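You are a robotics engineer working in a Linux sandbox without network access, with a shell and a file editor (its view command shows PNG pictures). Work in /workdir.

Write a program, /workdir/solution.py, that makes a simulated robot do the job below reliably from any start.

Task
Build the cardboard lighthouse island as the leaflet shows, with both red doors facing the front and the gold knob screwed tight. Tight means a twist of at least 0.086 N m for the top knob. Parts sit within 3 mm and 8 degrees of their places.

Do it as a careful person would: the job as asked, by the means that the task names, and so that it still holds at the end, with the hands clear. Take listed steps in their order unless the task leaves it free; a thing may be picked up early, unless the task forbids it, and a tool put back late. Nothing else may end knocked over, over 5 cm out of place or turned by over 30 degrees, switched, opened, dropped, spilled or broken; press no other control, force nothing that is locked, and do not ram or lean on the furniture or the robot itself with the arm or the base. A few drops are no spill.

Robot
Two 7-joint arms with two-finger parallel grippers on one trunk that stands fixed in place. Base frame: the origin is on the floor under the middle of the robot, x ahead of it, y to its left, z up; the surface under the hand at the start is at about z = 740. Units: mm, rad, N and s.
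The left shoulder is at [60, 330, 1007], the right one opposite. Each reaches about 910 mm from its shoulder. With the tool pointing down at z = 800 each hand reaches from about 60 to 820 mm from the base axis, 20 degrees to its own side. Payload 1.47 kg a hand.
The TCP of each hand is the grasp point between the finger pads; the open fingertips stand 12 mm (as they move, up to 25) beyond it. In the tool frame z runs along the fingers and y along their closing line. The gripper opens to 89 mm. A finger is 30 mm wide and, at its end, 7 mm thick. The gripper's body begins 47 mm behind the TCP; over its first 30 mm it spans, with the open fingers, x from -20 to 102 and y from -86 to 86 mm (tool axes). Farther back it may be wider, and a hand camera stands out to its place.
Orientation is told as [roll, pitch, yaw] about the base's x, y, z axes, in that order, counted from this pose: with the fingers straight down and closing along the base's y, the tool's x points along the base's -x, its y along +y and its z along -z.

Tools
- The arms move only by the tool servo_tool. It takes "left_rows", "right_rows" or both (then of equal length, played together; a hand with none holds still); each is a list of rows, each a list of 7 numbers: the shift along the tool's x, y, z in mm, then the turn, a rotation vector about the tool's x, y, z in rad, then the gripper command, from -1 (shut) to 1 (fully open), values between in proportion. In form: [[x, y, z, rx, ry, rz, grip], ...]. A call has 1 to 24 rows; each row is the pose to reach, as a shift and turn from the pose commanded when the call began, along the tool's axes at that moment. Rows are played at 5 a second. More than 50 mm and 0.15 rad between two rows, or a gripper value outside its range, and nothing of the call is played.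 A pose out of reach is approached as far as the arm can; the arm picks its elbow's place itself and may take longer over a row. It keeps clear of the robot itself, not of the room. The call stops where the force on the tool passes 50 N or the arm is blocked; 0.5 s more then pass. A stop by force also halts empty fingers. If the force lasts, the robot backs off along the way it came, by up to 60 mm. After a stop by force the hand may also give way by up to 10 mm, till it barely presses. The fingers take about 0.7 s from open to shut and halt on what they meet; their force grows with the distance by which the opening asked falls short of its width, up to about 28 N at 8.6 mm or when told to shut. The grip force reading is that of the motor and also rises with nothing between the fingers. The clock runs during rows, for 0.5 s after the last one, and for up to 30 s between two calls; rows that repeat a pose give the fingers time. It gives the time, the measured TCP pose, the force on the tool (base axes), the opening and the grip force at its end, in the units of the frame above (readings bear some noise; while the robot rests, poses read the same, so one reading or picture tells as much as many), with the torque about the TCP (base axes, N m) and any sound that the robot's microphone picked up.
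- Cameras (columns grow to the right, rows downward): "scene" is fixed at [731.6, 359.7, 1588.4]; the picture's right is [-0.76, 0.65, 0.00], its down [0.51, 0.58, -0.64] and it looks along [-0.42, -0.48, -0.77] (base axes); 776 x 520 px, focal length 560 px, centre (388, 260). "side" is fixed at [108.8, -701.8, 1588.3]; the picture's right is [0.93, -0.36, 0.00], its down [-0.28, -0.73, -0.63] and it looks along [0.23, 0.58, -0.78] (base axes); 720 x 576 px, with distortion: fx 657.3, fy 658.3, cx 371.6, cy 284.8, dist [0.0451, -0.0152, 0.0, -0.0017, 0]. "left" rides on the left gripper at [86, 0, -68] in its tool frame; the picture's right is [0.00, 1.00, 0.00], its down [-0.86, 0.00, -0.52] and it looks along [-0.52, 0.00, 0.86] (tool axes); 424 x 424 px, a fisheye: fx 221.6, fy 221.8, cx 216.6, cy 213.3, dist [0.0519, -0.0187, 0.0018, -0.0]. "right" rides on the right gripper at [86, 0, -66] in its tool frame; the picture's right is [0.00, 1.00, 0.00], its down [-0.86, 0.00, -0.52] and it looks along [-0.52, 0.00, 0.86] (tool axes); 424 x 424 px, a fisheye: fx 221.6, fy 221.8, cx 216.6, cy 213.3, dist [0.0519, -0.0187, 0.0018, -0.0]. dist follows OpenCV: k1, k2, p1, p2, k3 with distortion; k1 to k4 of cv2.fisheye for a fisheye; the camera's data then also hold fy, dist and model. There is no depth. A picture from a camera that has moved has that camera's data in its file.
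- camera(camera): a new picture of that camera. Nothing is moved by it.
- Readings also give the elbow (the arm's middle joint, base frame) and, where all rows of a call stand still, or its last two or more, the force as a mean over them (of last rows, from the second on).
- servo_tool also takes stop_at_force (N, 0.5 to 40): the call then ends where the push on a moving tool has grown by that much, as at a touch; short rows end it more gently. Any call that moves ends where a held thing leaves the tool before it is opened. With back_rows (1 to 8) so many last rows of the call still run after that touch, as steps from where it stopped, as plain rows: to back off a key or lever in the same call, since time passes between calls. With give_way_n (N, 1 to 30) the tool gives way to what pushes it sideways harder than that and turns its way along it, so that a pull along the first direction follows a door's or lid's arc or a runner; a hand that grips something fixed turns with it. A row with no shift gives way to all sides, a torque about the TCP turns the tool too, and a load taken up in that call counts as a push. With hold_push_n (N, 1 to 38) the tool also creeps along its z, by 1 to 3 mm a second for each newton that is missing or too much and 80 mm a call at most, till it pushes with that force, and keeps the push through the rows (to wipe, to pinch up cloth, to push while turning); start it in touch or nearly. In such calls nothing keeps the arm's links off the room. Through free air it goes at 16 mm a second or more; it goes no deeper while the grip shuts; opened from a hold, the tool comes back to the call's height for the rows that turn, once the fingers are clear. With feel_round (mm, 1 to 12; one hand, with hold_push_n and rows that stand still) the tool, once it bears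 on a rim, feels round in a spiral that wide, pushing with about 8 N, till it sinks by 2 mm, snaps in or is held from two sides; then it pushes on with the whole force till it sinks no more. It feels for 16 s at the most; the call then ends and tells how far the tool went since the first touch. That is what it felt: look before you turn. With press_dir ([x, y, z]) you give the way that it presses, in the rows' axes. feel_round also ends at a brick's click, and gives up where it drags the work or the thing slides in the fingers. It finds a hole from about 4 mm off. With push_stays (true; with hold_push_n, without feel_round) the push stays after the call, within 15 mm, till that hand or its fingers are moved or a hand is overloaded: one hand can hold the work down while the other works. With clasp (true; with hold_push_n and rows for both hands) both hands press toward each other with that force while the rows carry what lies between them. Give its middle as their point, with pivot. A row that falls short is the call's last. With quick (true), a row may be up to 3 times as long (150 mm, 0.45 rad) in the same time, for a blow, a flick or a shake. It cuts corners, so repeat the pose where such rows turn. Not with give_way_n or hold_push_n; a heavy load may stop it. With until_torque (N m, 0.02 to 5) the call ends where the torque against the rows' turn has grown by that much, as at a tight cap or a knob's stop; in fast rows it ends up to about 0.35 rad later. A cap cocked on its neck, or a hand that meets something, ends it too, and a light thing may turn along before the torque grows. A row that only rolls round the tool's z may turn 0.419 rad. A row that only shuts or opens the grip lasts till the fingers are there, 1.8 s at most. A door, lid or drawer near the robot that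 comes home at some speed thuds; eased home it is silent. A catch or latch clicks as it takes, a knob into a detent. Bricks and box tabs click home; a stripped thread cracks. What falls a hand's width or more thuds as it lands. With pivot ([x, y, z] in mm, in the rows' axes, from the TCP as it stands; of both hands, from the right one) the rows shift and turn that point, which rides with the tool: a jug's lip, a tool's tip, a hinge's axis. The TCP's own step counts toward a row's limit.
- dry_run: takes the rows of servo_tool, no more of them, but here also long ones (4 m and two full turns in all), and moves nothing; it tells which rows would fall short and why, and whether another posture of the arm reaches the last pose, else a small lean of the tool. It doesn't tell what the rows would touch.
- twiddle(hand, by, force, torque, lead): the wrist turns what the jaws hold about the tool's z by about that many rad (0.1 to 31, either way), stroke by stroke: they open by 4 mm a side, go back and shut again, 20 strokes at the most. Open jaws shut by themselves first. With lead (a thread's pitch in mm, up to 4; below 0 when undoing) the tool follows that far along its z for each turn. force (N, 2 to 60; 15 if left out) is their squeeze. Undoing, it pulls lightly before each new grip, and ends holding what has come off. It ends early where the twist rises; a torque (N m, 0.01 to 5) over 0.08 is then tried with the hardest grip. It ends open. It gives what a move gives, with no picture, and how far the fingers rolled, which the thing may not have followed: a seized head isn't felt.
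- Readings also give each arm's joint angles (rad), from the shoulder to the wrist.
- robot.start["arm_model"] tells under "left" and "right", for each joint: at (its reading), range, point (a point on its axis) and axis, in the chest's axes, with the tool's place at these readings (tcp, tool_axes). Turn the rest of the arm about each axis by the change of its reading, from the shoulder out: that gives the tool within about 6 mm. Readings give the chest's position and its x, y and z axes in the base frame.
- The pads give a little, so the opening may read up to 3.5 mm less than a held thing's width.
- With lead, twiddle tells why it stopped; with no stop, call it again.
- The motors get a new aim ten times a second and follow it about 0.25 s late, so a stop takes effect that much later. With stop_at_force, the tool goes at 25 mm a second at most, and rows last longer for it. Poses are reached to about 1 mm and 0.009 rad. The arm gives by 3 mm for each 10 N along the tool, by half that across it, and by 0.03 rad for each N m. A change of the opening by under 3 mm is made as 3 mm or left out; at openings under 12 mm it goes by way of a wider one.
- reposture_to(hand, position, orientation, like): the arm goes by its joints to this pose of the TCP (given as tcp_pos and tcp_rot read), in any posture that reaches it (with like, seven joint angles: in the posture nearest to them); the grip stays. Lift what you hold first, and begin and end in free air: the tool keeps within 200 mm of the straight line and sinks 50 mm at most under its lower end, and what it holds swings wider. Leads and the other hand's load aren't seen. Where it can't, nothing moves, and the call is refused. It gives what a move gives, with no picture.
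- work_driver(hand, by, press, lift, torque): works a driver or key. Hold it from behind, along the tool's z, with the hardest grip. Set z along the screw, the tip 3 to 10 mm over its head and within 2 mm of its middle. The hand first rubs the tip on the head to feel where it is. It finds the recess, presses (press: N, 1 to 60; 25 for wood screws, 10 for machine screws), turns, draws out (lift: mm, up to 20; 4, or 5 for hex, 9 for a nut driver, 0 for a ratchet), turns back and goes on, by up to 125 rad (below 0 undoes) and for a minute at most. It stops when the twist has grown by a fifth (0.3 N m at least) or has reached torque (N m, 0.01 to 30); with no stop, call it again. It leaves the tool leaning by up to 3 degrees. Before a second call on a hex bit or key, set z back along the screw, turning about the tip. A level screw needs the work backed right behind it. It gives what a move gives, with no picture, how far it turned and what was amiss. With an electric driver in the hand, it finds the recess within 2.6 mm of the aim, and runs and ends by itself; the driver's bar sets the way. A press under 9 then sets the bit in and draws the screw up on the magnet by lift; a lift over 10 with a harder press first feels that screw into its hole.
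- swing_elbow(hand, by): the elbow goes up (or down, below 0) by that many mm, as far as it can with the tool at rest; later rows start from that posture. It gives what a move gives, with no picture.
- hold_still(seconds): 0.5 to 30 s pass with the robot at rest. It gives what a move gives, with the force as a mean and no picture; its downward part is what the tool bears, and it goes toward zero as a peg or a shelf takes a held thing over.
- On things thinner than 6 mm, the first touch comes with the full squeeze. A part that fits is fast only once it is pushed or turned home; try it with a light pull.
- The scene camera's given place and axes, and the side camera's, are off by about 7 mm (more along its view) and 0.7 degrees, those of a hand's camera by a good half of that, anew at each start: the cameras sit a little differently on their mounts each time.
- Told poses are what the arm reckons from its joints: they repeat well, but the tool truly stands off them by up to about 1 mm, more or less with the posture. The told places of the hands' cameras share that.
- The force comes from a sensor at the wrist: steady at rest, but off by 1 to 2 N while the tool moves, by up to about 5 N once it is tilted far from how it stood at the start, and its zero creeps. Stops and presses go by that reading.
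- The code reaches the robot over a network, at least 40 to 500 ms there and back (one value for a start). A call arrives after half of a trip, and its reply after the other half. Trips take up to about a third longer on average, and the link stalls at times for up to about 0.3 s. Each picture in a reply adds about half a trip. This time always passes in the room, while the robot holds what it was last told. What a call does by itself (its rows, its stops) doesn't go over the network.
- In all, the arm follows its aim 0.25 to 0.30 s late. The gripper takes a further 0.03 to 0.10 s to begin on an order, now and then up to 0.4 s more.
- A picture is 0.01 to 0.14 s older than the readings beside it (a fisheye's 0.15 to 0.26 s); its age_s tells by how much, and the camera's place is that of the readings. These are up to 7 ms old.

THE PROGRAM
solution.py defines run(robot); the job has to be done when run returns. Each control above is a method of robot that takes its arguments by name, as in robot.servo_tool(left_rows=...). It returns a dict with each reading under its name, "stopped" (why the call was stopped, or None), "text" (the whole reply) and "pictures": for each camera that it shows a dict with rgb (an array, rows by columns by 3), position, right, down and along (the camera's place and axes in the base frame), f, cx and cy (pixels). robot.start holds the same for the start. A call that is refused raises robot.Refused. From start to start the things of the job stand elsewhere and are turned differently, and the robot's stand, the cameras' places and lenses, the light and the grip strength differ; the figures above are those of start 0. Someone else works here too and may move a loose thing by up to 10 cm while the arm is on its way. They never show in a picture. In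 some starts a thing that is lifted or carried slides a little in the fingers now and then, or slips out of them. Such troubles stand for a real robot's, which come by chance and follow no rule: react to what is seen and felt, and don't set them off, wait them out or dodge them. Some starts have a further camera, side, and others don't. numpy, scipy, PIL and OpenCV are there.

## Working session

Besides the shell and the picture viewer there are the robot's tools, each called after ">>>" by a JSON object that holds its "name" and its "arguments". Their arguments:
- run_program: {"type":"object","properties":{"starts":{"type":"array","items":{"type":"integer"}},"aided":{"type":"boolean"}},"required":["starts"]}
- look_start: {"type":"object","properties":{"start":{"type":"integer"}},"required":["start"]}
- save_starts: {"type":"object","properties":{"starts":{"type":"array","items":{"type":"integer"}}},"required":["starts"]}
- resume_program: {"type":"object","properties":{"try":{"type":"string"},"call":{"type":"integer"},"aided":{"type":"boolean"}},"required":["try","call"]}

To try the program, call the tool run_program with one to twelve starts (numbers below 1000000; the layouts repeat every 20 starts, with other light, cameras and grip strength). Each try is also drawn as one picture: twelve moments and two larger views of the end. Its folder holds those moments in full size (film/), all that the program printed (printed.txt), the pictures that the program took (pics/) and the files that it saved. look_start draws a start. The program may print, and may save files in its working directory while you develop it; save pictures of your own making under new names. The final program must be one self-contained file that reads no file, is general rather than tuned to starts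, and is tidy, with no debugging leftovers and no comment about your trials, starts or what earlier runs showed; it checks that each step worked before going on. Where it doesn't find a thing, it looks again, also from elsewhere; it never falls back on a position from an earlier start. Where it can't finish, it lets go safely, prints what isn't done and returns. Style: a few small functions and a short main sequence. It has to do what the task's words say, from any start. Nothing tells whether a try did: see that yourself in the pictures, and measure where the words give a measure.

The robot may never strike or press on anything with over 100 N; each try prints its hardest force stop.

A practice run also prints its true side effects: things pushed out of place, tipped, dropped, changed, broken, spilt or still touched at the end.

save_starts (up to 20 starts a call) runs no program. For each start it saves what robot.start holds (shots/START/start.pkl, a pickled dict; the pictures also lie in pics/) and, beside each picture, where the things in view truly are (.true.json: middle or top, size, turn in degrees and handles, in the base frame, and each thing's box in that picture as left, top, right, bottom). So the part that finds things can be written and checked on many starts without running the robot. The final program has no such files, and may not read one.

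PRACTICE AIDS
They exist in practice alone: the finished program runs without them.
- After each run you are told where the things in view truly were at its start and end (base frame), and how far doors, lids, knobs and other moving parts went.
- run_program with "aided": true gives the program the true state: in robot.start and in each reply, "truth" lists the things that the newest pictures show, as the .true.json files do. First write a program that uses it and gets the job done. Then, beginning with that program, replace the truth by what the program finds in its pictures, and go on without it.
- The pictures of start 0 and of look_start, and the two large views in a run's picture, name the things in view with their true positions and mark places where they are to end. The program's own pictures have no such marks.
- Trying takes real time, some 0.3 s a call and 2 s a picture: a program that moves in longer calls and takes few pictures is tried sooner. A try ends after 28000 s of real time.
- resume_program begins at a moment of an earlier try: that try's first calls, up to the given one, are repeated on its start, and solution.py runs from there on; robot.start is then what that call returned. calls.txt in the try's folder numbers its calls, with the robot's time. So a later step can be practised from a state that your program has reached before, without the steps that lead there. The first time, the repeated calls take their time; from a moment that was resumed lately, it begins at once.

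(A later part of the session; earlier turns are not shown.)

```bash
cd /workdir/dev; cat src/30_view.py src/40_find.py
```

```text
# ---------------------------------------------------------------- pictures and edge fitting

HUES = {'tan': (0, 0.03), 'pale': (-0.18, -0.22), 'red': (0.75, -0.12), 'orange': (0.37, 0.49), 'yellow': (0, 0.7),
        'green': (-0.62, 0.24), 'blue': (-0.7, -0.55)}


def camera_frame(picture):
    u, _, v = np.linalg.svd(np.array([picture['right'], picture['down'], picture['along']], float).T)
    T = frame(picture['position'])
    T[:3, :3] = u @ v
    return T


def sample(image, pixels):
    pixels = np.asarray(pixels, np.float32)
    rows = pixels.reshape(len(pixels), -1, 2)
    return cv2.remap(image, rows, None, cv2.INTER_LINEAR).reshape(pixels.shape[:-1] + image.shape[2:])


class View:
    """A hand camera's picture with the poses of the tool and the camera; tan is the mat's usual tone in it."""

    def __init__(self, picture, tool, mount, opening, tan=None):
        self.lens = {key: picture[key] for key in ('f', 'fy', 'cx', 'cy', 'dist')}
        self.rgb = picture['rgb'].astype(np.float32)
        self.tool, self.camera, self.tan = tool, tool @ mount, tan
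        self.screens = [(Shape(fingers(round(opening)) + [PALM]), tool)]

    def contrast(self):
        """Brightness and two colour differences at twice the size, for finding edges."""
        red, green, blue = np.moveaxis(self.rgb, -1, 0)
        contrast = np.dstack([(red + green + blue) / 3, (red - green) * 1.2, (blue - (red + green) / 2) * 1.2])
        return cv2.resize(contrast, None, fx=2, fy=2, interpolation=cv2.INTER_CUBIC)

    def tones(self):
        """Two measures of hue and one of brightness for each pixel."""
        smooth = cv2.GaussianBlur(self.rgb, (0, 0), 0.7)
        red, green, blue = np.moveaxis(np.log(smooth + 4) + 0.45 * (smooth / 255) ** 6, -1, 0)
        return np.dstack([red - green, green - blue, (red + green + blue) / 3])

    def mat_tones(self, board):
        points = apply(board, grid((-200, 140), (-350, 350), 0, 8).reshape(-1, 3))
        return sample(self.tones(), self.pixels(points))[self.sees(points, [(BASE, board), (LEAFLET, board)])]

    def colours(self):
        """A mask for each colour of the parts, judged against the tan of the mat."""
        tone = self.tones() - self.tan
        near = tone[(norm(tone[..., :2], axis=-1) < 0.07) & (abs(tone[..., 2]) < 0.7)]
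        tone = tone - (np.median(near, 0) if len(near) > 3000 else 0)
        nearest = np.argmin([norm(tone[..., :2] - hue, axis=-1) for hue in HUES.values()], 0)
        masks = {name: nearest == i for i, name in enumerate(HUES)}
        masks['gold'] = norm(tone[..., :2] - (0.1, 0.47), axis=-1) < 0.23
        masks['black'] = masks['pale'] & (tone[..., 2] < -0.3)
        masks['grey'] = masks['pale'] & (abs(tone[..., 2] + 0.2) < 0.75)
        masks['cream'] = (masks['pale'] | masks['tan']) & (tone[..., :2].sum(-1) < -0.1) & (tone[..., 2] > -0.55)
        masks['cream'] |= masks['pale'] & (tone[..., 2] > -1)
        masks['pale'] &= tone[..., 2] > -0.55
        bright = np.log(self.rgb[..., 1] + 4)
        grain = cv2.GaussianBlur(abs(bright - cv2.GaussianBlur(bright, (0, 0), 1.5)), (0, 0), 2.5)
        patches = ndimage.label(ndimage.binary_opening(masks['green'] & (grain < 0.03), iterations=4))[0]
        shore = ndimage.binary_dilation(ndimage.binary_opening(masks['blue'], iterations=2), iterations=8)
        lawn = (patches > 0) & (np.bincount(patches.ravel(), 1 + 8 * shore.ravel())[patches] > 2500)
        masks['fir'] = masks['green'] & ~ndimage.binary_dilation(lawn, iterations=4)
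        return {name: mask.astype(np.uint8) for name, mask in masks.items()}

    def project(self, points):
        """Pixels of points given in the camera's frame."""
        lens, k = self.lens, self.lens['dist']
        off_axis = np.hypot(points[..., 0], points[..., 1]) + 1e-9
        angle = np.arctan2(off_axis, points[..., 2]).clip(0, 1.6)
        bent = angle * (1 + k[0] * angle ** 2 + k[1] * angle ** 4 + k[2] * angle ** 6 + k[3] * angle ** 8)
        return points[..., :2] * (bent / off_axis)[..., None] * (lens['f'], lens['fy']) + (lens['cx'], lens['cy'])

    def pixels(self, points):
        return self.project(apply(inv(self.camera), points))

    def sees(self, points, screens=()):
        """Which points lie in the picture, hidden neither by the hand nor by (shape, pose) screens."""
        pixels, size = self.pixels(points), np.array(self.rgb.shape[1::-1])
        seen = (norm(pixels - size / 2, axis=1) < 0.53 * size[0]) & ((pixels > 4) & (pixels < size - 5)).all(1)
        for shape, pose in [*self.screens, *screens]:
            back = inv(pose)
            seen[seen] = ~shape.hides(apply(back, points[seen]), apply(back, self.camera[:3, 3]))
        return seen

    def colour_counts(self, part, pose):
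        """The pixels of a part's colour and all pixels, in its silhouette and in a band round it."""
        corners = [self.pixels(apply(pose, solid.corners)) for solid in part.coloured]
        low = np.maximum(np.vstack(corners).min(0).astype(int) - 5, 0)
        high = np.maximum(np.vstack(corners).max(0).astype(int) + 6, 0)
        mask = self.colours[part.colour][low[1]:high[1], low[0]:high[0]]
        if min(mask.shape) < 8:
            return np.zeros(4)
        inside = np.zeros(mask.shape, np.uint8)
        for pixels in corners:
            cv2.fillConvexPoly(inside, cv2.convexHull(np.int32((pixels - low) * 16)), 1, shift=4)
        band = cv2.dilate(inside, np.ones((7, 7))) - inside
        return np.array([(mask * inside).sum(), inside.sum(), (mask * band).sum(), band.sum()], float)

    def edges(self, pixels, normals, reach):
        """The offset (px) and strength of the likeliest edge along each normal."""
        steps = np.arange(-reach - 1, reach + 1.01, 0.25)
        line = pixels[:, None] + steps[:, None] * normals[:, None]
        along = (normals[:, ::-1] * (1, -1))[:, None]
        profile = sum(sample(self.contrast, (line + a * along) * 2 + 0.5) for a in (-0.8, 0, 0.8)) / 3
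        slope, steps = norm(profile[:, 6:] - profile[:, :-6], axis=-1), steps[4:-4]
        peaks = (slope[:, 1:-1] >= slope[:, :-2]) & (slope[:, 1:-1] >= slope[:, 2:])
        merit = peaks * slope[:, 1:-1] * np.exp(-(steps / reach) ** 2)
        best, row = merit.argmax(1), np.arange(len(pixels))
        a, b, c = (slope[row, best + i] for i in range(3))
        fine = np.clip(0.5 * (a - c) / np.minimum(a - 2 * b + c, -1e-6), -1, 1)
        return steps[best] + 0.25 * fine, b * peaks[row, best]


def match_outline(view, shape, to_camera, screens, reach):
    """A shape's visible outline points, the picture's edges next to them, the normals and weights."""
    eye = inv(to_camera)[:3, 3]
    distance = norm(eye - shape.corners.mean(0))
    points, directions = shape.outline(eye, max(distance / 130, np.ptp(shape.corners, axis=0).max() / 90))
    seen = view.sees(apply(view.camera @ to_camera, points), screens)
    points, directions = points[seen], directions[seen]
    if not len(points):
        return points, np.zeros((0, 2)), np.zeros((0, 2)), np.zeros(0), np.zeros(0)
    pixels = view.project(apply(to_camera, points))
    tangents = view.project(apply(to_camera, points + 0.2 * directions)) - pixels
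    normals = unit(tangents)[:, ::-1] * (1, -1)
    offsets, strengths = view.edges(pixels, normals, reach)
    return points, pixels + offsets[:, None] * normals, normals, np.clip((strengths - 3) / 18, 0, 1), offsets


def fit(sights, placing, sigma, reaches):
    """Fits parameters with prior 0 +- sigma to the edges in (view, shape, screens) sights.

    placing(parameters) gives each shape's pose in its camera's frame. Returns the parameters and, for each
    outline point, how well it lies on an edge (0 to 1)."""
    sigma = np.asarray(sigma, float)
    x = np.zeros(len(sigma))

    def misses(at):
        return np.concatenate([((view.project(apply(T, m[0])) - m[1]) * m[2]).sum(1)
                               for (view, _, _), T, m in zip(sights, placing(at * sigma), matches)])

    for reach in reaches:
        matches = [match_outline(view, shape, T, screens, reach)
                   for (view, shape, screens), T in zip(sights, placing(x * sigma))]
        trust, miss = np.concatenate([m[3] for m in matches]), misses(x)
        if len(miss) < 10:
            return x * sigma, np.zeros(1)
        slopes = np.stack([misses(x + step) - miss for step in 1e-3 * np.eye(len(x))], 1) / 1e-3
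        step = np.zeros(len(x))
        for _ in range(6):
            weights = trust / (1 + ((miss + slopes @ step) / (0.25 * reach)) ** 2) / (0.4 * reach) ** 2
            step = -np.linalg.solve(slopes.T @ (slopes * weights[:, None]) + np.eye(len(x)),
                                    slopes.T @ (weights * miss) + x)
        x += step
    return x * sigma, np.sqrt(trust) * np.exp(-((miss + slopes @ step) / 0.7) ** 2)


def fit_pose(views, shape, pose, sigma, reaches, screens=(), pivot=None):
    """Refines a pose by shifts along and turns about the axes of a pivot frame, by default at the shape's middle."""
    pivot = frame(apply(pose, shape.middle)) if pivot is None else pivot
    before, after = [inv(view.camera) @ pivot for view in views], inv(pivot) @ pose

    def placing(x):
        moved = frame(x[:3], x[3:]) @ after
        return [T @ moved for T in before]

    x, support = fit([(view, shape, screens) for view in views], placing, sigma, reaches)
    return pivot @ frame(x[:3], x[3:]) @ after, support


def spot_base(view):
    """The board's rough pose from the blue sea and the green island in it, or None."""
    step = 3
    plane = grid((50, 950), (-600, 600), MAT_GUESS + SEA, step)
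    red, green, blue = np.moveaxis(sample(view.rgb, view.pixels(plane)) + 8, -1, 0)
    sea, land = (blue > 1.5 * red) & (blue > 1.1 * green), (green > 1.3 * red) & (green > 1.1 * blue)
    both = cv2.morphologyEx((sea | land).astype(np.uint8), cv2.MORPH_CLOSE, np.ones((3, 3)))
    count, labels = cv2.connectedComponents(cv2.morphologyEx(both, cv2.MORPH_OPEN, np.ones((5, 5))))
    worth = [min((sea & (labels == i)).sum(), (land & (labels == i)).sum()) for i in range(1, count)]
    if max(worth, default=0) * step ** 2 < 8000:
        return None
    patch = labels == 1 + np.argmax(worth)
    middle, size, angle = cv2.minAreaRect(plane[patch & sea][:, :2].astype(np.float32))
    if abs(max(size) - 249) > 30 or abs(min(size) - 179) > 25:
        return None
    yaw = angle * DEG + (np.pi / 2 if size[0] > size[1] else 0)
    if (plane[patch & land][:, :2].mean(0) - middle) @ (np.cos(yaw), np.sin(yaw)) < 0:
        yaw += np.pi
    return frame((*middle, MAT_GUESS), (0, 0, wrap(yaw)))


def fit_mount(sights, told, error_of):
    """The camera's place on the hand, the errors of the joints' readings and the board's pose.

    sights are (view, the board's pose in its camera, weight); error_of gives what joint errors do to a view."""
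    def unpack(x):
        return told @ frame(4 * x[:3], 0.007 * x[3:6]), 0.002 * x[6:13], start @ frame(x[13:16], (0, 0, x[16] / 100))

    def misses(x):
        mount, errors, board = unpack(x)
        gaps = [(inv(board) @ error_of(view, errors) @ view.tool @ mount @ seen, weight) for view, seen, weight in sights]
        return np.concatenate([x[:13], x[15:16]] + [w * np.r_[T[:3, 3] / 0.4, turn_of(T) / 0.004] for T, w in gaps])

    start = sights[0][0].camera @ sights[0][1]
    start = frame((*start[:2, 3], MAT_GUESS), (0, 0, yaw_of(start)))
    return unpack(optimize.least_squares(misses, np.zeros(17), loss='soft_l1').x)


def calibrate_views(views, told, error_of):
    """Sets the views' cameras right; returns the camera's place on the hand and the board's pose, or None."""
    guesses = [spot_base(view) for view in views[:4]]
    for doubt, reaches in (10, (8, 6, 4, 3, 2, 1.5)), (3, (5, 4, 3, 2, 1.5)), (2, (3, 2, 1.5)):
        fits = [(view, *fit_pose([view], BASE, guess, [doubt] * 3 + [0.015] * 3, reaches))
                for view, guess in zip(views, guesses) if guess is not None]
        sights = [(view, inv(view.camera) @ pose, min(support.sum() / 700, 1))
                  for view, pose, support in fits if support.mean() > 0.6]
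        if len(sights) < 3:
            return None
        mount, errors, board = fit_mount(sights, told, error_of)
        for view in views:
            view.camera = error_of(view, errors) @ view.tool @ mount
        guesses = [board] * len(views)
    print('   calibration', np.round([s.mean() for _, _, s in fits], 2), errors * 1000, board[:3, 3], mount[:3, 3])  #LOG
    return mount, board


# ---------------------------------------------------------------- finding parts

LEAST_MATCH, FAIR_MATCH, SURE_MATCH = 0.25, 0.4, 0.55


class Thing:
    """A part at a pose, with how well the pictures match it (0 to 1) and how much of them it explains."""

    def __init__(self, name, pose, match=1.0, evidence=0.0):
        self.name, self.part, self.pose, self.match, self.evidence = name, PARTS[name], pose, match, evidence

    @property
    def middle(self):
        return apply(self.pose, self.part.middle)

    @property
    def tilted(self):
        return abs(self.pose[2, 2]) < np.cos(6 * DEG)

    @property
    def lies(self):
        """Whether the thing lies squarely on one of its sides."""
        return (self.part.sides @ self.pose[2, :3]).min() < 1e-9 - 1

    def covers(self, point, margin=8):
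        """Whether a point lies within the thing's outline as seen from above."""
        return any(solid.top(self.pose, point, margin) > -np.inf for solid in self.part.coloured)


def best_views(views, points, screens, count=4):
    """The nearest views that show most of the points."""
    distances = [norm(view.camera[:3, 3] - points.mean(0)) for view in views]
    clear = [i for i in np.argsort(distances) if views[i].sees(points, screens).mean() > 0.7]
    return [views[i] for i in clear[:count] if distances[i] < 1.6 * distances[clear[0]]]


def colour_match(views, part, pose):
    """The share of a part's silhouettes that has its colour, less that of the bands round them."""
    hits, area, spill, band = sum(view.colour_counts(part, pose) for view in views)
    return hits / max(area, 1) - spill / max(band, 1)


def fit_silhouette(thing, views, sigma):
    """Moves a thing till its silhouette covers its colour best."""
    def moved(x):
        return frame(thing.middle + x[:3] * sigma[:3], x[3:] * sigma[3:]) @ frame(-thing.middle) @ thing.pose

    best = optimize.minimize(lambda x: 0.004 * x @ x - colour_match(views, thing.part, moved(x)), np.zeros(6),
                             method='Nelder-Mead', options={'initial_simplex': np.eye(7, 6) - 0.15, 'maxfev': 160})
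    return Thing(thing.name, moved(best.x))


def refit(thing, views, screens, sigma, reaches, pivot=None, least_colour=0):
    pivot = frame(thing.middle) if pivot is None else pivot
    pose, support = fit_pose(views, thing.part, thing.pose, sigma, reaches, screens, pivot)
    colour = np.sqrt(max(colour_match(views, thing.part, pose), least_colour))
    return Thing(thing.name, pose, colour * support.mean(), colour * (support - 0.33).sum())


def spots(views, screens, backdrops, table_height, plane, colours, quorum):
    """Colour and middle of each patch on a grid of points that a quorum of the views agree on.

    What is seen against one of the backdrops doesn't count."""
    def weight(view):
        rays = points - view.camera[:3, 3]
        behind = points + rays * (table_height - 1 - points[:, 2:]) / np.minimum(rays[:, 2:], -1)
        return (view.sees(points, screens) & view.sees(behind, backdrops)) / norm(rays, axis=1) ** 4

    points, step = plane.reshape(-1, 3), norm((plane[0, 0] - plane[0, 1])[:2])
    weights = np.array([weight(view) for view in views])
    weights = (weights / (weights.sum(0) + 1e-13)).reshape(len(views), *plane.shape[:2])
    pixels = [view.pixels(plane) for view in views]
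    for colour in colours:
        share = sum(w * sample(view.colours[colour], at) for view, w, at in zip(views, weights, pixels))
        depth = ndimage.gaussian_filter(ndimage.distance_transform_edt(ndimage.binary_fill_holes(share > quorum)), 1)
        peaks = (depth == ndimage.maximum_filter(depth, 30 // step)) & (depth * step > 3) & (depth * step < 36)
        for peak in map(tuple, np.argwhere(peaks)):
            core = (norm(plane - plane[peak], axis=-1) < 25) & (depth > 0.7 * depth[peak])
            if peaks[peak]:
                peaks[core] = False
                yield colour, plane[core].mean(0)


def resting(name, floor, spot, turn):
    """A part that is turned so and rests at a spot; floor gives the heights under points."""
    part, pose = PARTS[name], turn.copy()
    pose[:2, 3] = (spot - apply(turn, part.middle))[:2]
    corners = apply(pose, np.vstack([part.corners, (part.corners + np.roll(part.corners, 9, 0)) / 2]))
    return Thing(name, up(np.max(floor(corners) - corners[:, 2])) @ pose)


def standing_guesses(name, floor, spot):
    """The ways a part may stand at a spot, level, in the holder or over an edge, with the doubt in height and tilt."""
    part, around = PARTS[name], ring(28, 0, count=16)
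    uphill = unit((floor(spot + around) - floor(spot)) @ around)
    on_edge = floor(spot + 28 * uphill) > floor(spot - 6 * uphill) + 1
    for yaw in np.arange(0, 360 / part.turns, 30) * DEG:
        for raised in (0, HOLDER_BOTTOM, HOLDER_BOTTOM - HOLDER_TOP) if part.stem else (0,):
            level = resting(name, floor, spot, spin(yaw))
            level.pose[2, 3] = floor(spot) + raised
            yield level, (0.5, 0.03) if part.stem else (0.05, 0.003)
        for lean in (14 * DEG, 26 * DEG) if on_edge else ():
            yield resting(name, floor, spot, frame(turn=lean * np.cross(uphill, (0, 0, 1))) @ spin(yaw)), (1.5, 0.08)


def lying_guesses(name, floor, spot):
    """The ways in which a part may lie or stand on its head on level ground at a spot."""
    for side, yaw in itertools.product(PARTS[name].sides, range(0, 360, 20)):
        yield resting(name, floor, spot, spin(yaw * DEG) @ frame(turn=turn_between(side, (0, 0, -1)))), (0, 0)


def leaning_guesses(name, floor, spot):
    """Rough ways in which a fallen part may lean on something at a spot."""
    part = PARTS[name]
    tilts = (35, 65, 90) if part.plain else (35, 65, 90, 115, 150)
    for yaw, tilt, roll in itertools.product(range(0, 360, 30), tilts, range(0, 360 // part.turns, 90)):
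        turn = spin(yaw * DEG) @ frame(turn=(0, tilt * DEG, 0)) @ spin(roll * DEG)
        yield resting(name, floor, spot, turn), (3, 0.12)


def is_steady(thing, floor):
    """Whether a thing neither floats nor sinks in, and has its middle over where it touches the floor."""
    points = apply(thing.pose, thing.part.points)
    gaps = points[:, 2] - floor(points, -2)
    touching = cv2.convexHull(np.float32(points[gaps < gaps.min() + 2.5, :2]))
    return abs(gaps.min()) < 3 and cv2.pointPolygonTest(touching, thing.middle[:2].tolist(), True) > -2.5


def best_fit(views, screens, floor, guesses, count):
    """Fits so many of the guesses that cover their colour best; returns the best fit in a list, if there is one."""
    scored = [(colour_match(views, thing.part, thing.pose), thing, doubt) for thing, doubt in guesses]
    fits = []
    for colour, thing, (height, tilt) in sorted(scored, key=lambda guess: -guess[0])[:count]:
        sigma = np.array([5, 5, height, tilt, tilt, 0.3])
        if colour > 0.15:
            fits.append(refit(fit_silhouette(thing, views, sigma), views, screens, sigma / 4, (3, 2, 1.5)))
        if colour > 0.25 and height < 2:
            fits.append(refit(thing, views, screens, sigma, (5, 4, 3, 2, 1.5)))
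    for thing in fits:
        if tilt_of(thing.pose) > 10 * DEG:
            trust = 0.4 if not is_steady(thing, floor) else 0.85 if thing.lies else 0.7
            thing.evidence, thing.match = thing.evidence * trust, thing.match * min(trust + 0.3, 1)
    return sorted(fits, key=lambda thing: -thing.evidence)[:1]


def identify(views, screens, floor, spot, names, lost):
    """Fits of the named parts at a spot; if none of them stands there plainly, the lost ones may have fallen."""
    views, fits = best_views(views, ring(15, spot[2], spot, 8), screens), []
    best = functools.partial(best_fit, views, screens, floor)
    for name in names if views else ():
        fits += best(standing_guesses(name, floor, spot), 3)
    fallen = [name for name in lost if name in names and views and all(thing.match < SURE_MATCH for thing in fits)]
    for name, guesses in itertools.product(fallen, (lying_guesses, leaning_guesses)):
        for rough in best(guesses(name, floor, spot), 3):
            fits += [rough] + best(guesses(name, floor, rough.middle), max(24 // PARTS[name].turns, 8))
            fits += best(standing_guesses(name, floor, rough.middle), 3)
    return fits


def wall_redness(views, screens, part, poses, heights):
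    """For each of a part's poses, how red its wall is at these heights where the door would be."""
    depth, half_width = part.door
    patch = [(-depth, y, z) for y in np.linspace(-half_width, half_width, 7) for z in heights]
    points, outward = np.array([apply(pose, patch) for pose in poses]), -np.array(poses)[:, :3, 0]
    red, weight = np.zeros(len(poses)), np.zeros(len(poses))
    for view in views:
        rays = view.camera[:3, 3] - points.mean(1)
        facing = (unit(rays) * outward).sum(1) * view.sees(points.mean(1), screens)
        share = (facing > 0.25) * facing / norm(rays, axis=1) ** 4
        tint = np.log(sample(view.rgb, view.pixels(points)) + 4).mean(1) @ (1, -1, 0) - view.tan[0]
        red, weight = red + share * tint, weight + share
    return red / (weight + 1e-20)


def door_pose(thing, views, screens):
    """A thing's pose with the door on its -x side and reaching to its underside; None if no view shows the door."""
    part, redness = thing.part, functools.partial(wall_redness, views, screens, thing.part)
    turns = np.arange(0, 360, 2 if part.turns == ROUND else 180) * DEG
    red = redness([thing.pose @ spin(turn) for turn in turns], part.height / 2 + np.arange(-4, 4, 2))
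    if red.max() < 0.12:
        return None
    near = (abs(wrap(turns - turns[red.argmax()])) < 0.5) * (red - 0.6 * red.max()).clip(0)
    pose = thing.pose @ spin(np.angle(near @ np.exp(1j * turns)))
    flipped = pose @ part.flip @ spin(np.pi)
    low, high = redness([pose, flipped], (2.5, 3.5))
    print('      red', round(red.max(), 2), round(low, 2), round(high, 2))  #LOG
    return flipped if high > low + 0.2 else pose
```

```bash
cd /workdir/dev; cat src/50_hand.py src/60_plan.py
```

```text
# ---------------------------------------------------------------- moving a hand

ARM_LENGTH, WRIST_BACK, WRIST_OFFSET, GAP = 632, 247, 76, 10
WRIST = np.vstack([ring(r, -np.sqrt(50 ** 2 - r ** 2), count=count) for r, count in ((10, 5), (30, 10), (46, 16))])


class Trouble(Exception):
    """A step that went wrong and may be tried again."""


class Moved(Trouble):
    """A part has to be looked for round a point."""

    def __init__(self, message, point):
        super().__init__(message)
        self.point = point


class Misheld(Trouble):
    """The load has to be put down and taken anew."""


class BaseMoved(Trouble):
    """The base has to be found anew."""


def tool_at(position, yaw):
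    return frame(position, (0, 0, yaw)) @ DOWN


def split_lean(tool):
    """A tool's orientation as a yaw and a lean (rotation vector) from straight down."""
    lean = turn_between((0, 0, -1), tool[:3, 2])
    return yaw_of(frame(turn=-lean) @ tool @ DOWN), lean


class Hand:
    def __init__(self, robot, name):
        self.robot, self.name, self.side = robot, name, 1 if name == 'left' else -1
        self.shoulder = np.array([60, 330 * self.side, 1007])
        self.reply, self.bias, self.asked, self.tan = robot.start, np.zeros(3), OPEN, None
        self.load, self.width, self.goal, self.shunned = None, 0, None, []
        self.rest = self.upright_at((280, 430 * self.side, 1090), np.pi)
        self.told_mount = self.mount = inv(self.pose) @ camera_frame(robot.start['pictures'][name])

    @property
    def opening(self):
        return self.reply[self.name + '_grip_width']

    @property
    def joints(self):
        return np.array(self.reply[self.name + '_joint angles'])

    @property
    def twisted(self):
        """Whether the upper arm has rolled away from the elbow-up posture, in which the arm is steadiest."""
        return abs(self.joints[2]) > 0.8

    @property
    def points(self):
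        """Points all over the hand and its load, in the tool's frame."""
        points = hand_points(round(self.opening), round(max(self.asked, self.opening)))
        return np.vstack([points, apply(self.load.pose, self.load.part.points)]) if self.load else points

    @property
    def pose(self):
        T = frame(self.reply[self.name + '_tcp_pos'] + self.bias)
        T[:3, :3] = Rotation.from_euler('xyz', self.reply[self.name + '_tcp_rot']).as_matrix()
        return T @ DOWN

    def bearing(self, position):
        return np.arctan2(position[1] - self.shoulder[1], position[0] - self.shoulder[0])

    def wound(self, tool):
        """How far the last joint is wound from its one end (0) toward the other (two pi)."""
        return self.side * (split_lean(tool)[0] - self.bearing(tool[:3, 3])) % (2 * np.pi)

    def yaw_for(self, position, wound):
        return self.bearing(position) + self.side * wound

    def upright_at(self, position, wound):
        return tool_at(position, self.yaw_for(position, wound))

    def overreach(self, tool):
        """By how much the arm would have to be longer to take this pose easily."""
        x, y, z = apply(inv(tool), self.shoulder)
        return np.hypot(np.hypot(x, y) - WRIST_OFFSET, z + WRIST_BACK) - ARM_LENGTH

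    def wrist_points(self, tool):
        """Points on the underside of the wrist and the forearm's end."""
        wrist = apply(tool, (*WRIST_OFFSET * unit(apply(inv(tool), self.shoulder)[:2]), -WRIST_BACK))
        back = unit(self.shoulder - wrist)
        middles = wrist + grid((0, 61), (-60, 61), 0, 60).reshape(-1, 3) @ [back, np.cross(back, (0, 0, 1)), back]
        return (middles[:, None] + WRIST).reshape(-1, 3)

    def within_reach(self, tool):
        """The pose, shifted toward the shoulder as far as needed."""
        while self.overreach(tool) > 0:
            tool = frame(5 * unit((self.shoulder - tool[:3, 3]) * (1, 1, 0))) @ tool
        return tool

    def path(self, start, end, step):
        """Poses along a straight line; the yaw takes the way round that the last joint allows."""
        (yaw0, lean0), (yaw1, lean1) = split_lean(start), split_lean(end)
        turn = self.yaw_for(end[:3, 3], self.wound(end)) - self.yaw_for(start[:3, 3], self.wound(start))
        shift = end[:3, 3] - start[:3, 3]
        if norm(shift) < 150 and abs(wrap(turn)) < 0.1:
            turn = wrap(turn)
        count = int(max(norm(shift) / step, (abs(turn) + norm(lean1 - lean0)) / 0.14)) + 1
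        return [frame(start[:3, 3] + f * shift, lean0 + f * (lean1 - lean0)) @ spin(yaw0 + f * turn) @ DOWN
                for f in np.arange(1, count + 1) / count]

    def order(self, control, **arguments):
        try:
            self.reply = getattr(self.robot, control)(**arguments)
        except self.robot.Refused as refusal:
            raise Trouble(f'{control} was refused ({refusal})')

    def is_at(self, tool):
        miss = inv(tool) @ self.pose
        return norm(miss[:3, 3]) < 4 and norm(turn_of(miss)) < 0.04

    def play(self, poses, **options):
        """Goes through the poses; tells whether it got to the last."""
        start, grip = self.pose, float(np.clip(2 * self.asked / OPEN - 1, -1, 1))
        for i in range(0, len(poses), 22):
            steps = [inv(start) @ pose for pose in poses[i:i + 22]]
            rows = [[*map(float, T[:3, 3]), *map(float, turn_of(T)), grip] for T in steps]
            self.order('servo_tool', **{self.name + '_rows': rows}, **options)
            start = start @ steps[-1]
            if self.reply['stopped'] or i + 22 < len(poses) and not self.is_at(start):
                return False
        return self.is_at(start)

    def go(self, *waypoints, step=45, **options):
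        poses = [self.pose]
        for waypoint in waypoints:
            poses += self.path(poses[-1], waypoint, step)
        return self.play(poses[1:] + poses[-1:], **options)

    def arrive(self, tool):
        """Makes sure that the last move has ended at a pose."""
        if not self.reply['stopped'] and not self.is_at(tool) and norm((self.pose - tool)[:3, 3]) < 12:
            self.go(tool)
        if self.load:
            self.check_load()
        if not self.is_at(tool):
            raise Trouble(f"the {self.name} hand didn't arrive ({self.reply['stopped'] or 'out of reach'})")

    def move(self, *waypoints, step=45):
        self.go(*waypoints, step=step)
        self.arrive(waypoints[-1])

    def rise(self, height):
        self.move(self.within_reach(up(height) @ self.pose), step=20)

    def press_down(self, force):
        self.play([self.pose] * 6, hold_push_n=force, press_dir=(-self.pose[2, :3]).tolist())

    def weigh(self):
        self.order('hold_still', seconds=2)
        return -self.reply[self.name + '_ft_force'][2]

    def reposture(self, tool):
        """Goes to a pose by the joints, into the elbow-up posture. The way there has to be free all round."""
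        angles = Rotation.from_matrix((tool @ DOWN)[:3, :3]).as_euler('xyz')
        like = [0.15 - self.side * self.bearing(tool[:3, 3]), 0, 0, 1.7, 0, 1.3, self.wound(tool) - np.pi]
        try:
            self.order('reposture_to', hand=self.name, position=tool[:3, 3].tolist(), orientation=angles.tolist(),
                       like=like)
        except Trouble as refusal:
            print('      refused', refusal, self.pose[:3, 3], tool[:3, 3], self.joints)  #LOG
            self.move(tool)

    def chain(self, joints):
        """How the tool stands at these joint angles, compared with the arm's model."""
        model, T = self.robot.start['arm_model'][self.name], frame(self.robot.start['chest position'])
        for at, point, axis, angle in zip(model['at'], model['point'], model['axis'], joints):
            T = T @ frame(point, np.multiply(axis, angle - at)) @ frame(np.negative(point))
        return T

    def picture(self):
        return self.robot.camera(camera=self.name)['pictures'][self.name]

    def look(self):
        picture = self.picture()
        tool = camera_frame(picture) @ inv(self.told_mount)
        self.bias = self.bias + tool[:3, 3] - self.pose[:3, 3]
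        return View(picture, tool, self.mount, self.opening, self.tan)

    def calibrate(self, tools, travel):
        """Travels to each pose and looks, first four times at the base; returns the board's pose and the views."""
        def error_of(view, errors):
            return self.chain(joints[views.index(view)] + errors) @ inv(self.chain(joints[views.index(view)]))

        pictures, mounts, joints = [], [], []
        for tool in tools:
            travel(self, tool)
            pictures.append(self.picture())
            mounts.append(inv(self.pose) @ camera_frame(pictures[-1]))
            joints.append(self.joints)
        told = mounts[0] @ frame(turn=np.mean([turn_of(inv(mounts[0]) @ T) for T in mounts], 0))
        told[:3, 3] = np.mean([T[:3, 3] for T in mounts], 0)
        views = [View(picture, camera_frame(picture) @ inv(told), told, OPEN) for picture in pictures]
        found = calibrate_views(views, told, error_of)
        if found is None:
            raise Trouble(f"the {self.name} camera doesn't see the base well")
        self.told_mount, (self.mount, board) = told, found
        self.tan = np.median(np.vstack([view.mat_tones(board) for view in views]), 0)
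        for view in views:
            view.tan = self.tan
        return board, views

    def viewpoints(self, board, round_number=0):
        """Four poses that look at the base and four that look over this hand's side of the table."""
        middle, tools = apply(board, (-25, 20 * self.side, 0)), []
        for wound, pitch in np.array([(45, 22), (135, -14), (225, 22), (315, -14)]) * DEG:
            tool = self.upright_at(middle, wound) @ frame(turn=(0, -pitch, 0))
            back = 265 / -tool[2, 2]
            tools.append(tool @ frame((back * 0.15 - 65, 0, -back)))
        for x, y, wound in (-110, 190, 270), (-40, 330, 200), (90, 300, 120), (40, 280, 40):
            place = apply(board, (x, (y + 60 * (round_number % 2)) * self.side, 265))
            tools.append(self.upright_at(place, (30 + (wound - 30 + 75 * round_number) % 300) * DEG))
        return [self.within_reach(tool) for tool in tools]

    def set_fingers(self, opening):
        self.asked = float(np.clip(opening, 0, OPEN))
        self.play([self.pose] * 2)

    def close_on(self, width):
        """Squeezes a thing of that width gently, as card needs; tells whether it is between the fingers."""
        self.set_fingers(width - 4.5)
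        print('      grip', width, round(self.opening, 1), self.reply[self.name + '_gripper_force'], self.reply[self.name + '_ft_force'])  #LOG
        self.width = width
        return self.holds and self.opening < width + 2

    @property
    def holds(self):
        return self.opening > self.asked + 1.7

    def check_load(self):
        if not self.holds:
            name, self.load = self.load.name, None
            raise Moved(f'the {name} slipped out', self.pose[:3, 3])

    def let_go(self):
        self.set_fingers(self.width + GAP)
        self.load = None


# ---------------------------------------------------------------- room for the hand, and grasps

MARGINS, TIGHTNESS = (2, 4, 8, 14), np.array([3, 1.2, 0.3, 0])
DEPTHS = -2, -0.7, 0.3, 1.3, 2.5, 4, 5.5, 7
NEIGHBOURHOOD = grid((-50, 51), (-50, 51), 0, 10).reshape(-1, 3)
MEETING_PLACE = np.array([330, 0, MAT_GUESS + 320])


class Room:
    """The heights of all that stands on the table, widened by each of the margins."""

    def __init__(self, board, bodies):
        cells = grid((-100, 1100), (-750, 750), 0, 2)
        heights = np.full(cells.shape[:2], board[2, 3] + TABLE, np.float32)
        for shape, pose in bodies:
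            for solid in shape.solids:
                i, j = self.cells(apply(pose, solid.corners))
                window = np.s_[max(i.min() - 2, 0):i.max() + 3, max(j.min() - 2, 0):j.max() + 3]
                heights[window] = np.maximum(heights[window], solid.top(pose, cells[window], 1))
        discs = [cv2.getStructuringElement(cv2.MORPH_ELLIPSE, (margin + 1, margin + 1)) for margin in MARGINS]
        self.heights = np.dstack([cv2.dilate(heights, kernel) for kernel in discs])

    @staticmethod
    def cells(points):
        return np.clip((points[:, :2] + (101, 751)) // 2, 0, (599, 749)).astype(int).T

    def over(self, points):
        """The heights at the points' x and y, for each margin."""
        return self.heights[tuple(self.cells(points))]

    def crowding(self, place):
        """By how much things stand higher than a place, on average, within a hand's width of it."""
        return (self.over(place + NEIGHBOURHOOD)[:, -1] - place[2]).clip(0).mean()

    def rise(self, hand, tool, points):
        """For each margin, how far the tool has to rise for these points of it to be clear."""
        spare = np.where(points[:, 2] < -45, 8, 2)
        points = np.vstack([apply(tool, points) - spare[:, None] * (0, 0, 1), hand.wrist_points(tool)])
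        return (self.over(points) - points[:, 2:]).max(0)


@functools.lru_cache(None)
def grasps(name, by_stem):
    """(cost, the tool's pose in the part's frame, width) of each way to hold a part."""
    part, found = PARTS[name], []
    grips = [(0, 16, yaw, 6) for yaw in range(0, 360 // part.turns, 15)] if by_stem else part.grips
    for bottom, top, yaw, width in grips:
        tip, facing = fingertip(width), frame((0, 0, (bottom + top) / 2), (0, 0, yaw * DEG))
        lines = apply(facing, [[(x, 0, z * (top - bottom)) for z in np.linspace(-0.5, 0.5, 40)] for x in (0, -3, 3)])
        for pitch, aside, deep in itertools.product([*range(-120, 121, 15), -8, 8], (0, -9, 9, -16, 16), DEPTHS):
            grasp = facing @ DOWN @ frame(turn=(0, pitch * DEG, 0)) @ frame((aside, 0, deep - tip))
            x, _, z = apply(inv(grasp), lines).T
            held = np.mean((abs(x) < 14) & (z < tip), 0) * (top - bottom)
            cost = 0.2 * max(12 - held[0], 0) - 0.01 * held[0] + 0.08 * (held[0] - held.min()) + 0.04 * abs(aside)
            awkward = 1.5 * (grasp[2, 0] < 0) + 3 * abs(grasp[2, 2] - 0.45) - 0.1 * min(deep, 3) if by_stem else 0
            hides_axis = grasp[:2, 0] @ part.middle[:2] > 1 and not by_stem
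            if held[0] > 3.5:
                found.append((cost + awkward + 1.5 * hides_axis, grasp, width))
    return found


def lean_cost(tools):
    lean = np.arccos(np.clip(-tools[..., 2, 2], -1, 1))
    return np.where(lean < 63 * DEG, 0.7 * (lean / (30 * DEG)) ** 2, np.inf)


def best_pose(hand, room, tools, width, may_rise, headroom):
    """(cost, tool) of the best among the tool's poses. It may stop short by may_rise and needs headroom above."""
    best, points = (np.inf, None), hand_points(round(width), round(width + GAP))
    for cost, tool in zip(lean_cost(tools), tools):
        if cost < best[0] and abs(hand.wound(tool) - np.pi) < 152 * DEG and hand.overreach(up(headroom) @ tool) < 0:
            rise = room.rise(hand, tool, points).clip(0)
            cost += np.where(rise <= may_rise, TIGHTNESS + 0.025 * rise, np.inf).min()
            cost += 0.03 * abs(hand.wound(tool) - np.pi)
            cost += sum(norm((tool - bad)[:2, 3]) < 30 and norm(turn_of(inv(bad) @ tool)) < 0.4 for bad in hand.shunned)
            if cost < best[0]:
                best = cost, tool
    return best


def alike(name, pose, flipped_too=False):
    """The poses in which a part looks the same as in this one."""
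    part = PARTS[name]
    count = 1 if part.door else part.turns
    sides = [pose, pose @ part.flip] if flipped_too and part.plain and not part.door else [pose]
    return np.array([side @ spin(2 * np.pi * i / count) for side in sides for i in range(count)])


def seat_limits(step):
    """How far above its place a part may be left to slide down its peg, and the headroom needed."""
    return max(step.caught - 12, 0), step.stroke + 35


class Plan:
    """A hand's best grasp to take a part from a source pose and to set it at a step's seat; one may be left out.

    suits is a further test of the grasp and its width."""

    def __init__(self, hand, room, step, source=None, seat=None, suits=None):
        by_stem = seat is None and bool(suits and PARTS[step.name].stem)
        ends = [] if source is None else [(alike(step.name, source, flipped_too=True), 1.6 * by_stem, 60)]
        ends += [] if seat is None else [(alike(step.name, seat), *seat_limits(step))]
        options = [(cost, cost + sum(lean_cost(end[0] @ grasp).min() for end in ends), grasp, width)
                   for cost, grasp, width in grasps(step.name, by_stem)]
        self.hand, self.cost, self.grasp, self.width, self.take, unsuited = hand, 12, None, 0, None, []
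        for cost, bound, grasp, width in sorted(options, key=lambda option: option[1]):
            if bound >= self.cost:
                break
            if any(np.allclose(inv(grasp)[:2], inv(other)[:2]) for other in unsuited):
                continue
            tools = []
            for poses, may_rise, headroom in ends:
                if cost < self.cost:
                    more, tool = best_pose(hand, room, poses @ grasp, width, may_rise, headroom)
                    cost, tools = cost + more, tools + [tool]
            points = apply(grasp, hand_points(round(width + 3)))
            if cost < self.cost and all(solid.depth(points).max() < 0 for solid in PARTS[step.name].solids):
                if not suits or suits(grasp, width):
                    self.cost, self.grasp, self.width, self.take = cost, grasp, width, tools[0]
                else:
                    unsuited.append(grasp)

    def __bool__(self):
        return self.take is not None


def hands_apart(between, giver_width, taker_width):
    """Whether the taker's way in to a pose in the giver's frame and the giver's way out are clear of each other."""
    solids = fingers(round(giver_width + GAP)) + [PALM] + BEHIND_PALM
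    points = hand_points(round(taker_width + GAP))
    margins = np.where(points[:, 2] < -45, 12, 2.5)
    poses = [up(out) @ between @ up(-back) for out, back in ((0, 0), (0, 25), (20, 0))]
    return all((solid.depth(apply(T, points)) < -margins).all() for T in poses for solid in solids)


def plan_meeting(giver, taker, name, held, held_width, grasp, width):
    """The giver's pose that offers a part which it holds by one grasp, and the taker's pose for another; or None."""
    options, load = [], Thing(name, inv(held))
    for between in alike(name, load.pose) @ grasp:
        for lean, yaw in itertools.product((30, 45, 60, 72), range(0, 360, 30)):
            offer = frame(turn=(-giver.side * lean * DEG, 0, 0)) @ tool_at((0, 0, 0), yaw * DEG)
            offer[:3, 3] = MEETING_PLACE - apply(offer, load.middle)
            take = offer @ between
            if take[1, 2] * taker.side < -0.3 and take[2, 2] < -0.4:
                twists = np.array([giver.wound(offer), taker.wound(take)]) - np.pi
                cost = (lean * DEG) ** 2 + norm(split_lean(take)[1]) ** 2 + 0.3 * twists @ twists
                options += [(cost, offer, between)] if max(abs(twists)) < 120 * DEG else []
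    for _, offer, between in sorted(options, key=lambda option: option[0])[:60]:
        if hands_apart(between, held_width, width):
            return offer, offer @ between
    return None
```

```bash
cd /workdir/dev; cat src/70_table.py
```

```text
# ---------------------------------------------------------------- what is on the table

ALOFT = 300
COLUMN = Shape([disc(150, 700, 1100)])
SEARCHES = (12, sorted({part.colour for part in PARTS.values()}), 0.45), (38, ['fir'], 0.45), (38, ['cream'], 0.15)


def retried(action, tries):
    for number in range(tries - 1):
        try:
            return action(number)
        except Trouble as trouble:
            print(f'Trying again: {trouble}.')
    return action(tries - 1)


class Table:
    """What is known of the base, the built and the loose parts, and the ways of the hands among them.

    site is the board's pose at the beginning; the base may slide away from it, the things round it stay."""

    def __init__(self, robot):
        self.hands = [Hand(robot, 'left'), Hand(robot, 'right')]
        self.steps, self.done, self.model = leaflet_steps(), [], BASE
        self.site, self.board, self.loose = None, None, []

    def tick_off(self):
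        step = self.steps.pop(0)
        self.done.append(step)
        self.model = self.model.joined(PARTS[step.name], step.place)

    def take_back(self, name):
        """Makes a step that was done the next one again."""
        again = next(step for step in self.done if step.name == name)
        others = [step for step in self.done if step is not again]
        self.steps, self.done, self.model = others + [again] + self.steps, [], BASE
        for _ in others:
            self.tick_off()
        return again

    def spot_of(self, step):
        return apply(self.board, step.place[:3, 3])

    @property
    def screens(self):
        return [(self.model, self.board), (HOLDER, self.site), (LEAFLET, self.site)]

    def floor(self, points, wider=0):
        """The height of the table, mat, holder, sea or island under the points."""
        levels = [(solid, self.site) for solid in MAT.solids + HOLDER.solids]
        levels += [(solid, self.board) for solid in BASE.solids[:2]]
        return np.max([solid.top(pose, points, wider) for solid, pose in levels], 0).clip(self.site[2, 3] + TABLE)

    def room(self, without=None):
        loose = [(thing.part, thing.pose) for thing in self.loose if thing is not without]
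        columns = [(COLUMN, frame(hand.shoulder * (1, 1, 0))) for hand in self.hands]
        return Room(self.site, [(MAT, self.site)] + self.screens + loose + columns)

    def free_spot(self, room, hand):
        """The place on the mat with most room round it, on a hand's side."""
        places = apply(self.site, grid((-125, 60), (-300, 301), 0, 25).reshape(-1, 3))
        return min(places, key=lambda place: room.crowding(place) + 0.003 * norm(place - hand.rest[:3, 3]))

    def other(self, hand):
        return self.hands[hand is self.hands[0]]

    def nearer_hand(self, point):
        return min(self.hands, key=lambda hand: norm(hand.shoulder - point))

    def way(self, hand, goal):
        """Poses that take a hand and its load over all that is in the way to a goal."""
        room, points, poses = self.room(), hand.points, [hand.pose] + hand.path(hand.pose, goal, 35)
        floor = self.site[2, 3] + 40
        heights = [pose[2, 3] + max(room.rise(hand, pose, points)[-1] + 10, floor - apply(pose, points)[:, 2].min(), 0)
                   for pose in poses]
        heights = ndimage.maximum_filter1d(heights, 3)
        heights = np.minimum(np.maximum.accumulate(heights), np.maximum.accumulate(heights[::-1])[::-1])
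        return [hand.within_reach(up(z - pose[2, 3]) @ pose) for pose, z in zip(poses, heights)] + [goal]

    def aloft(self, hand, tool):
        """The pose, raised till the hand and its load are well above everything."""
        return hand.within_reach(up(max(self.site[2, 3] + ALOFT - apply(tool, hand.points)[:, 2].min(), 0)) @ tool)

    def reach(self, hand, goal):
        """Takes a hand to a goal: low for a load or a short way, else high up and by the joints."""
        start = hand.pose
        if hand.load or norm((goal - start)[:3, 3]) < 120 and not hand.twisted:
            if hand.go(*self.way(hand, goal)) or hand.reply['stopped']:
                return hand.arrive(goal)
            print('      short', hand.name, hand.joints)  #LOG
            hand.go(*self.way(hand, start))
        hand.move(*self.way(hand, self.aloft(hand, hand.pose)))
        hand.reposture(self.aloft(hand, goal))
        if not hand.is_at(goal):
            hand.move(*self.way(hand, goal))

    def park(self, hand):
        if not hand.is_at(hand.rest):
            self.reach(hand, hand.rest)

    def travel(self, hand, goal):
        self.park(self.other(hand))
        hand.goal = goal
        self.reach(hand, goal)

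    def look_from(self, hand, tool):
        self.travel(hand, hand.within_reach(tool))
        return hand.look()

    def peek(self, hand, point, yaw, height=60):
        """Looks down at a point from as near as is clear, with the camera on the side that the yaw gives."""
        wound = np.clip(hand.wound(tool_at(point, yaw)), 30 * DEG, 330 * DEG)
        tool = hand.within_reach(hand.upright_at(point + (0, 0, height), wound))
        rise = self.room().rise(hand, tool, hand_points(round(hand.asked)))[-1]
        return self.look_from(hand, up(max(rise + 15, 0)) @ tool)

    def see_board(self, view, near, screens=()):
        """The board's pose as this view shows it, exact near a given point; follows the base if it has slid."""
        for doubt, reaches in (1, (4, 3, 2, 1.5, 1.5)), (6, (16, 12, 8, 6, 4, 3, 2, 1.5, 1.5)):
            sigma = [1.5 * doubt, 1.5 * doubt, 1, 0.003, 0.003, 0.006 * doubt]
            board, support = fit_pose([view], self.model, self.board, sigma, reaches, screens, frame(near))
            shift = apply(board @ inv(self.board), near) - near
            print(f'      board {support.mean():.2f} n {len(support)}', shift, turn_of(board @ inv(self.board)) * 1000)  #LOG
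            if support.mean() > 0.5:
                turn = spin(yaw_of(board @ inv(self.board)))
                self.board = frame(near + shift * (1, 1, 0)) @ turn @ frame(-near) @ self.board
                return up(shift[2]) @ self.board
        raise BaseMoved('the base is no longer where it was')

    def find_base(self):
        """Looks for the base from high up."""
        for x, y in itertools.product((400, 520), (-100, 100, -300, 300)):
            hand = self.nearer_hand(np.array([x, y, 1000]))
            self.other(hand).reposture(self.other(hand).rest)
            hand.reposture(hand.within_reach(hand.upright_at((x, y, 1090), np.pi / 4)))
            view = hand.look()
            board = spot_base(view)
            if board is not None:
                return fit_pose([view], self.model, board, [8, 8, 0, 0, 0, 0.03], (8, 6, 4, 3, 2))[0]
        raise Trouble('the base is nowhere to be seen')

    def clashes(self, thing, others):
        """Whether a thing would be where one of the others is, or within the model, the holder or the leaflet."""
        points = apply(thing.pose, np.vstack([thing.part.body, thing.part.middle]))
        depths = [solid.depth(apply(inv(pose), points)).max() for shape, pose in self.screens for solid in shape.solids]
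        return max(depths) > 3.5 or any(other.covers(thing.middle, 3) for other in others)

    def lacking(self, things):
        """The names of the parts that are still to be set and not among the things."""
        wanted = collections.Counter(step.name for step in self.steps)
        return list(wanted - collections.Counter(thing.name for thing in things))

    def fits_in(self, views, xs, ys, seen, elsewhere):
        """Fits of the parts that aren't seen to the patches of their colours within an area of the site."""
        built = [(PARTS[step.name], self.board @ step.place) for step in self.done]
        backdrops, lost = [(CLUTTER, self.site)] + built, self.lacking(seen + elsewhere)
        for height, colours, quorum in SEARCHES:
            missing = [name for name in self.lacking(seen) if PARTS[name].height >= height]
            colours = [colour for colour in colours if any(PARTS[name].colour == colour for name in missing)]
            plane = apply(self.site, grid(xs, ys, 0, 3))
            plane[..., 2] = self.floor(plane) + height
            for colour, spot in spots(views, self.screens, backdrops, self.site[2, 3] + TABLE, plane, colours, quorum):
                if not any(thing.covers(spot) for thing in seen + elsewhere):
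                    names = [name for name in missing if PARTS[name].colour == colour]
                    yield from identify(views, self.screens, self.floor, spot, names, lost)

    def notice(self, views, xs, ys):
        """Brings the loose parts up to date within an area of the site."""
        xs, ys, screens = np.clip(xs, -212, 280), np.clip(ys, -500, 500), self.screens
        seen, elsewhere, fits = [], [], []
        for thing in self.loose:
            x, y, _ = apply(inv(self.site), thing.middle)
            near = best_views(views, apply(thing.pose, thing.part.body), screens)
            if near and xs[0] < x < xs[1] and ys[0] < y < ys[1]:
                height, tilt = (1.5, 0.06) if thing.tilted else (0.5, 0.02) if thing.part.stem else (0.02, 0.002)
                height, tilt = (0, 0) if thing.lies else (height, tilt)
                again = refit(thing, near, screens, [2, 2, height, tilt, tilt, 0.05], (4, 3, 2, 1.5), least_colour=0.3)
                print(f'      again {thing.name} {thing.match:.2f}>{again.match:.2f}', again.middle - thing.middle)  #LOG
                (seen if again.match > max(0.7 * thing.match, FAIR_MATCH) else fits).append(again)
            else:
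                elsewhere.append(thing)
        lost = self.lacking(seen + elsewhere)
        fits += self.fits_in(views, xs, ys, seen, elsewhere)
        for thing in sorted(fits, key=lambda thing: -thing.evidence * (1 + (thing.name in lost))):
            likely = thing.match > (LEAST_MATCH if thing.name in lost else SURE_MATCH)
            if likely and thing.name in self.lacking(seen) and not self.clashes(thing, seen + elsewhere):
                seen.append(thing)
                if thing.part.door:
                    showing = [view for view in views if colour_match([view], thing.part, thing.pose) > 0.3]
                    turned = door_pose(thing, showing, screens)
                    thing.pose = thing.pose if turned is None else turned
                print(f'      new {thing.name} {thing.match:.2f}', thing.middle, round(tilt_of(thing.pose) / DEG))  #LOG
        self.loose = seen + elsewhere

    def forget(self, thing):
        self.loose = [other for other in self.loose if other is not thing]

    def begin(self):
        """Finds the board, fits the cameras' mounts to it and lists the loose parts."""
        start = [View(hand.robot.start['pictures'][hand.name], hand.pose, hand.mount, OPEN) for hand in self.hands]
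        boards = [pose for pose in map(spot_base, start) if pose is not None]
        for hand in self.hands:
            hand.go(hand.within_reach(up(max(1080 - hand.pose[2, 3], 0)) @ hand.pose))
            hand.reposture(hand.rest)
        self.site = self.board = boards[0] if boards else self.find_base()
        surveys = [retried(functools.partial(self.survey, hand), 3) for hand in self.hands[::-1]]
        board = np.mean([board for board, _ in surveys], 0)
        self.site = self.board = frame(board[:3, 3], (0, 0, yaw_of(board)))
        for board, views in surveys:
            for view in views:
                view.camera = self.site @ inv(board) @ view.camera
        self.notice(surveys[0][1] + surveys[1][1], (-300, 300), (-500, 500))

    def survey(self, hand, attempt):
        if attempt:
            self.park(hand)
            self.site = self.board = self.find_base()
        return hand.calibrate(hand.viewpoints(self.board, attempt), self.travel)

    def look_around(self, point):
        hand = self.nearer_hand(point)
        views = [self.peek(hand, point, hand.yaw_for(point, wound * DEG), 170) for wound in (70, 180, 290)]
        self.notice(views, *np.add.outer(apply(inv(self.site), point)[:2], (-170, 170)))

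    def find(self, name, attempt):
        """A loose part, of two alike the fallen one first; the hands look over the table if there is none."""
        for hand in self.hands if all(thing.name != name for thing in self.loose) else ():
            hand.asked = OPEN
            views = [self.look_from(hand, tool) for tool in hand.viewpoints(self.board, attempt + 1)]
            self.notice(views, (-300, 300), sorted((-130 * hand.side, 500 * hand.side)))
        known = [thing for thing in self.loose if thing.name == name]
        if not known:
            raise Trouble(f'the {name} is nowhere to be seen')
        return max(known, key=lambda thing: thing.match * (1.5 if thing.tilted else 1))

    def confirm(self, thing, views):
        """The thing as close views show it; if it is gone, the surroundings are searched."""
        self.notice(views, *np.add.outer(apply(inv(self.site), thing.middle)[:2], (-90, 90)))
        for other in self.loose:
            if other.name == thing.name and norm(other.middle - thing.middle) < 8:
                return other
        raise Moved(f'the {thing.name} is no longer where it was', thing.middle)
```

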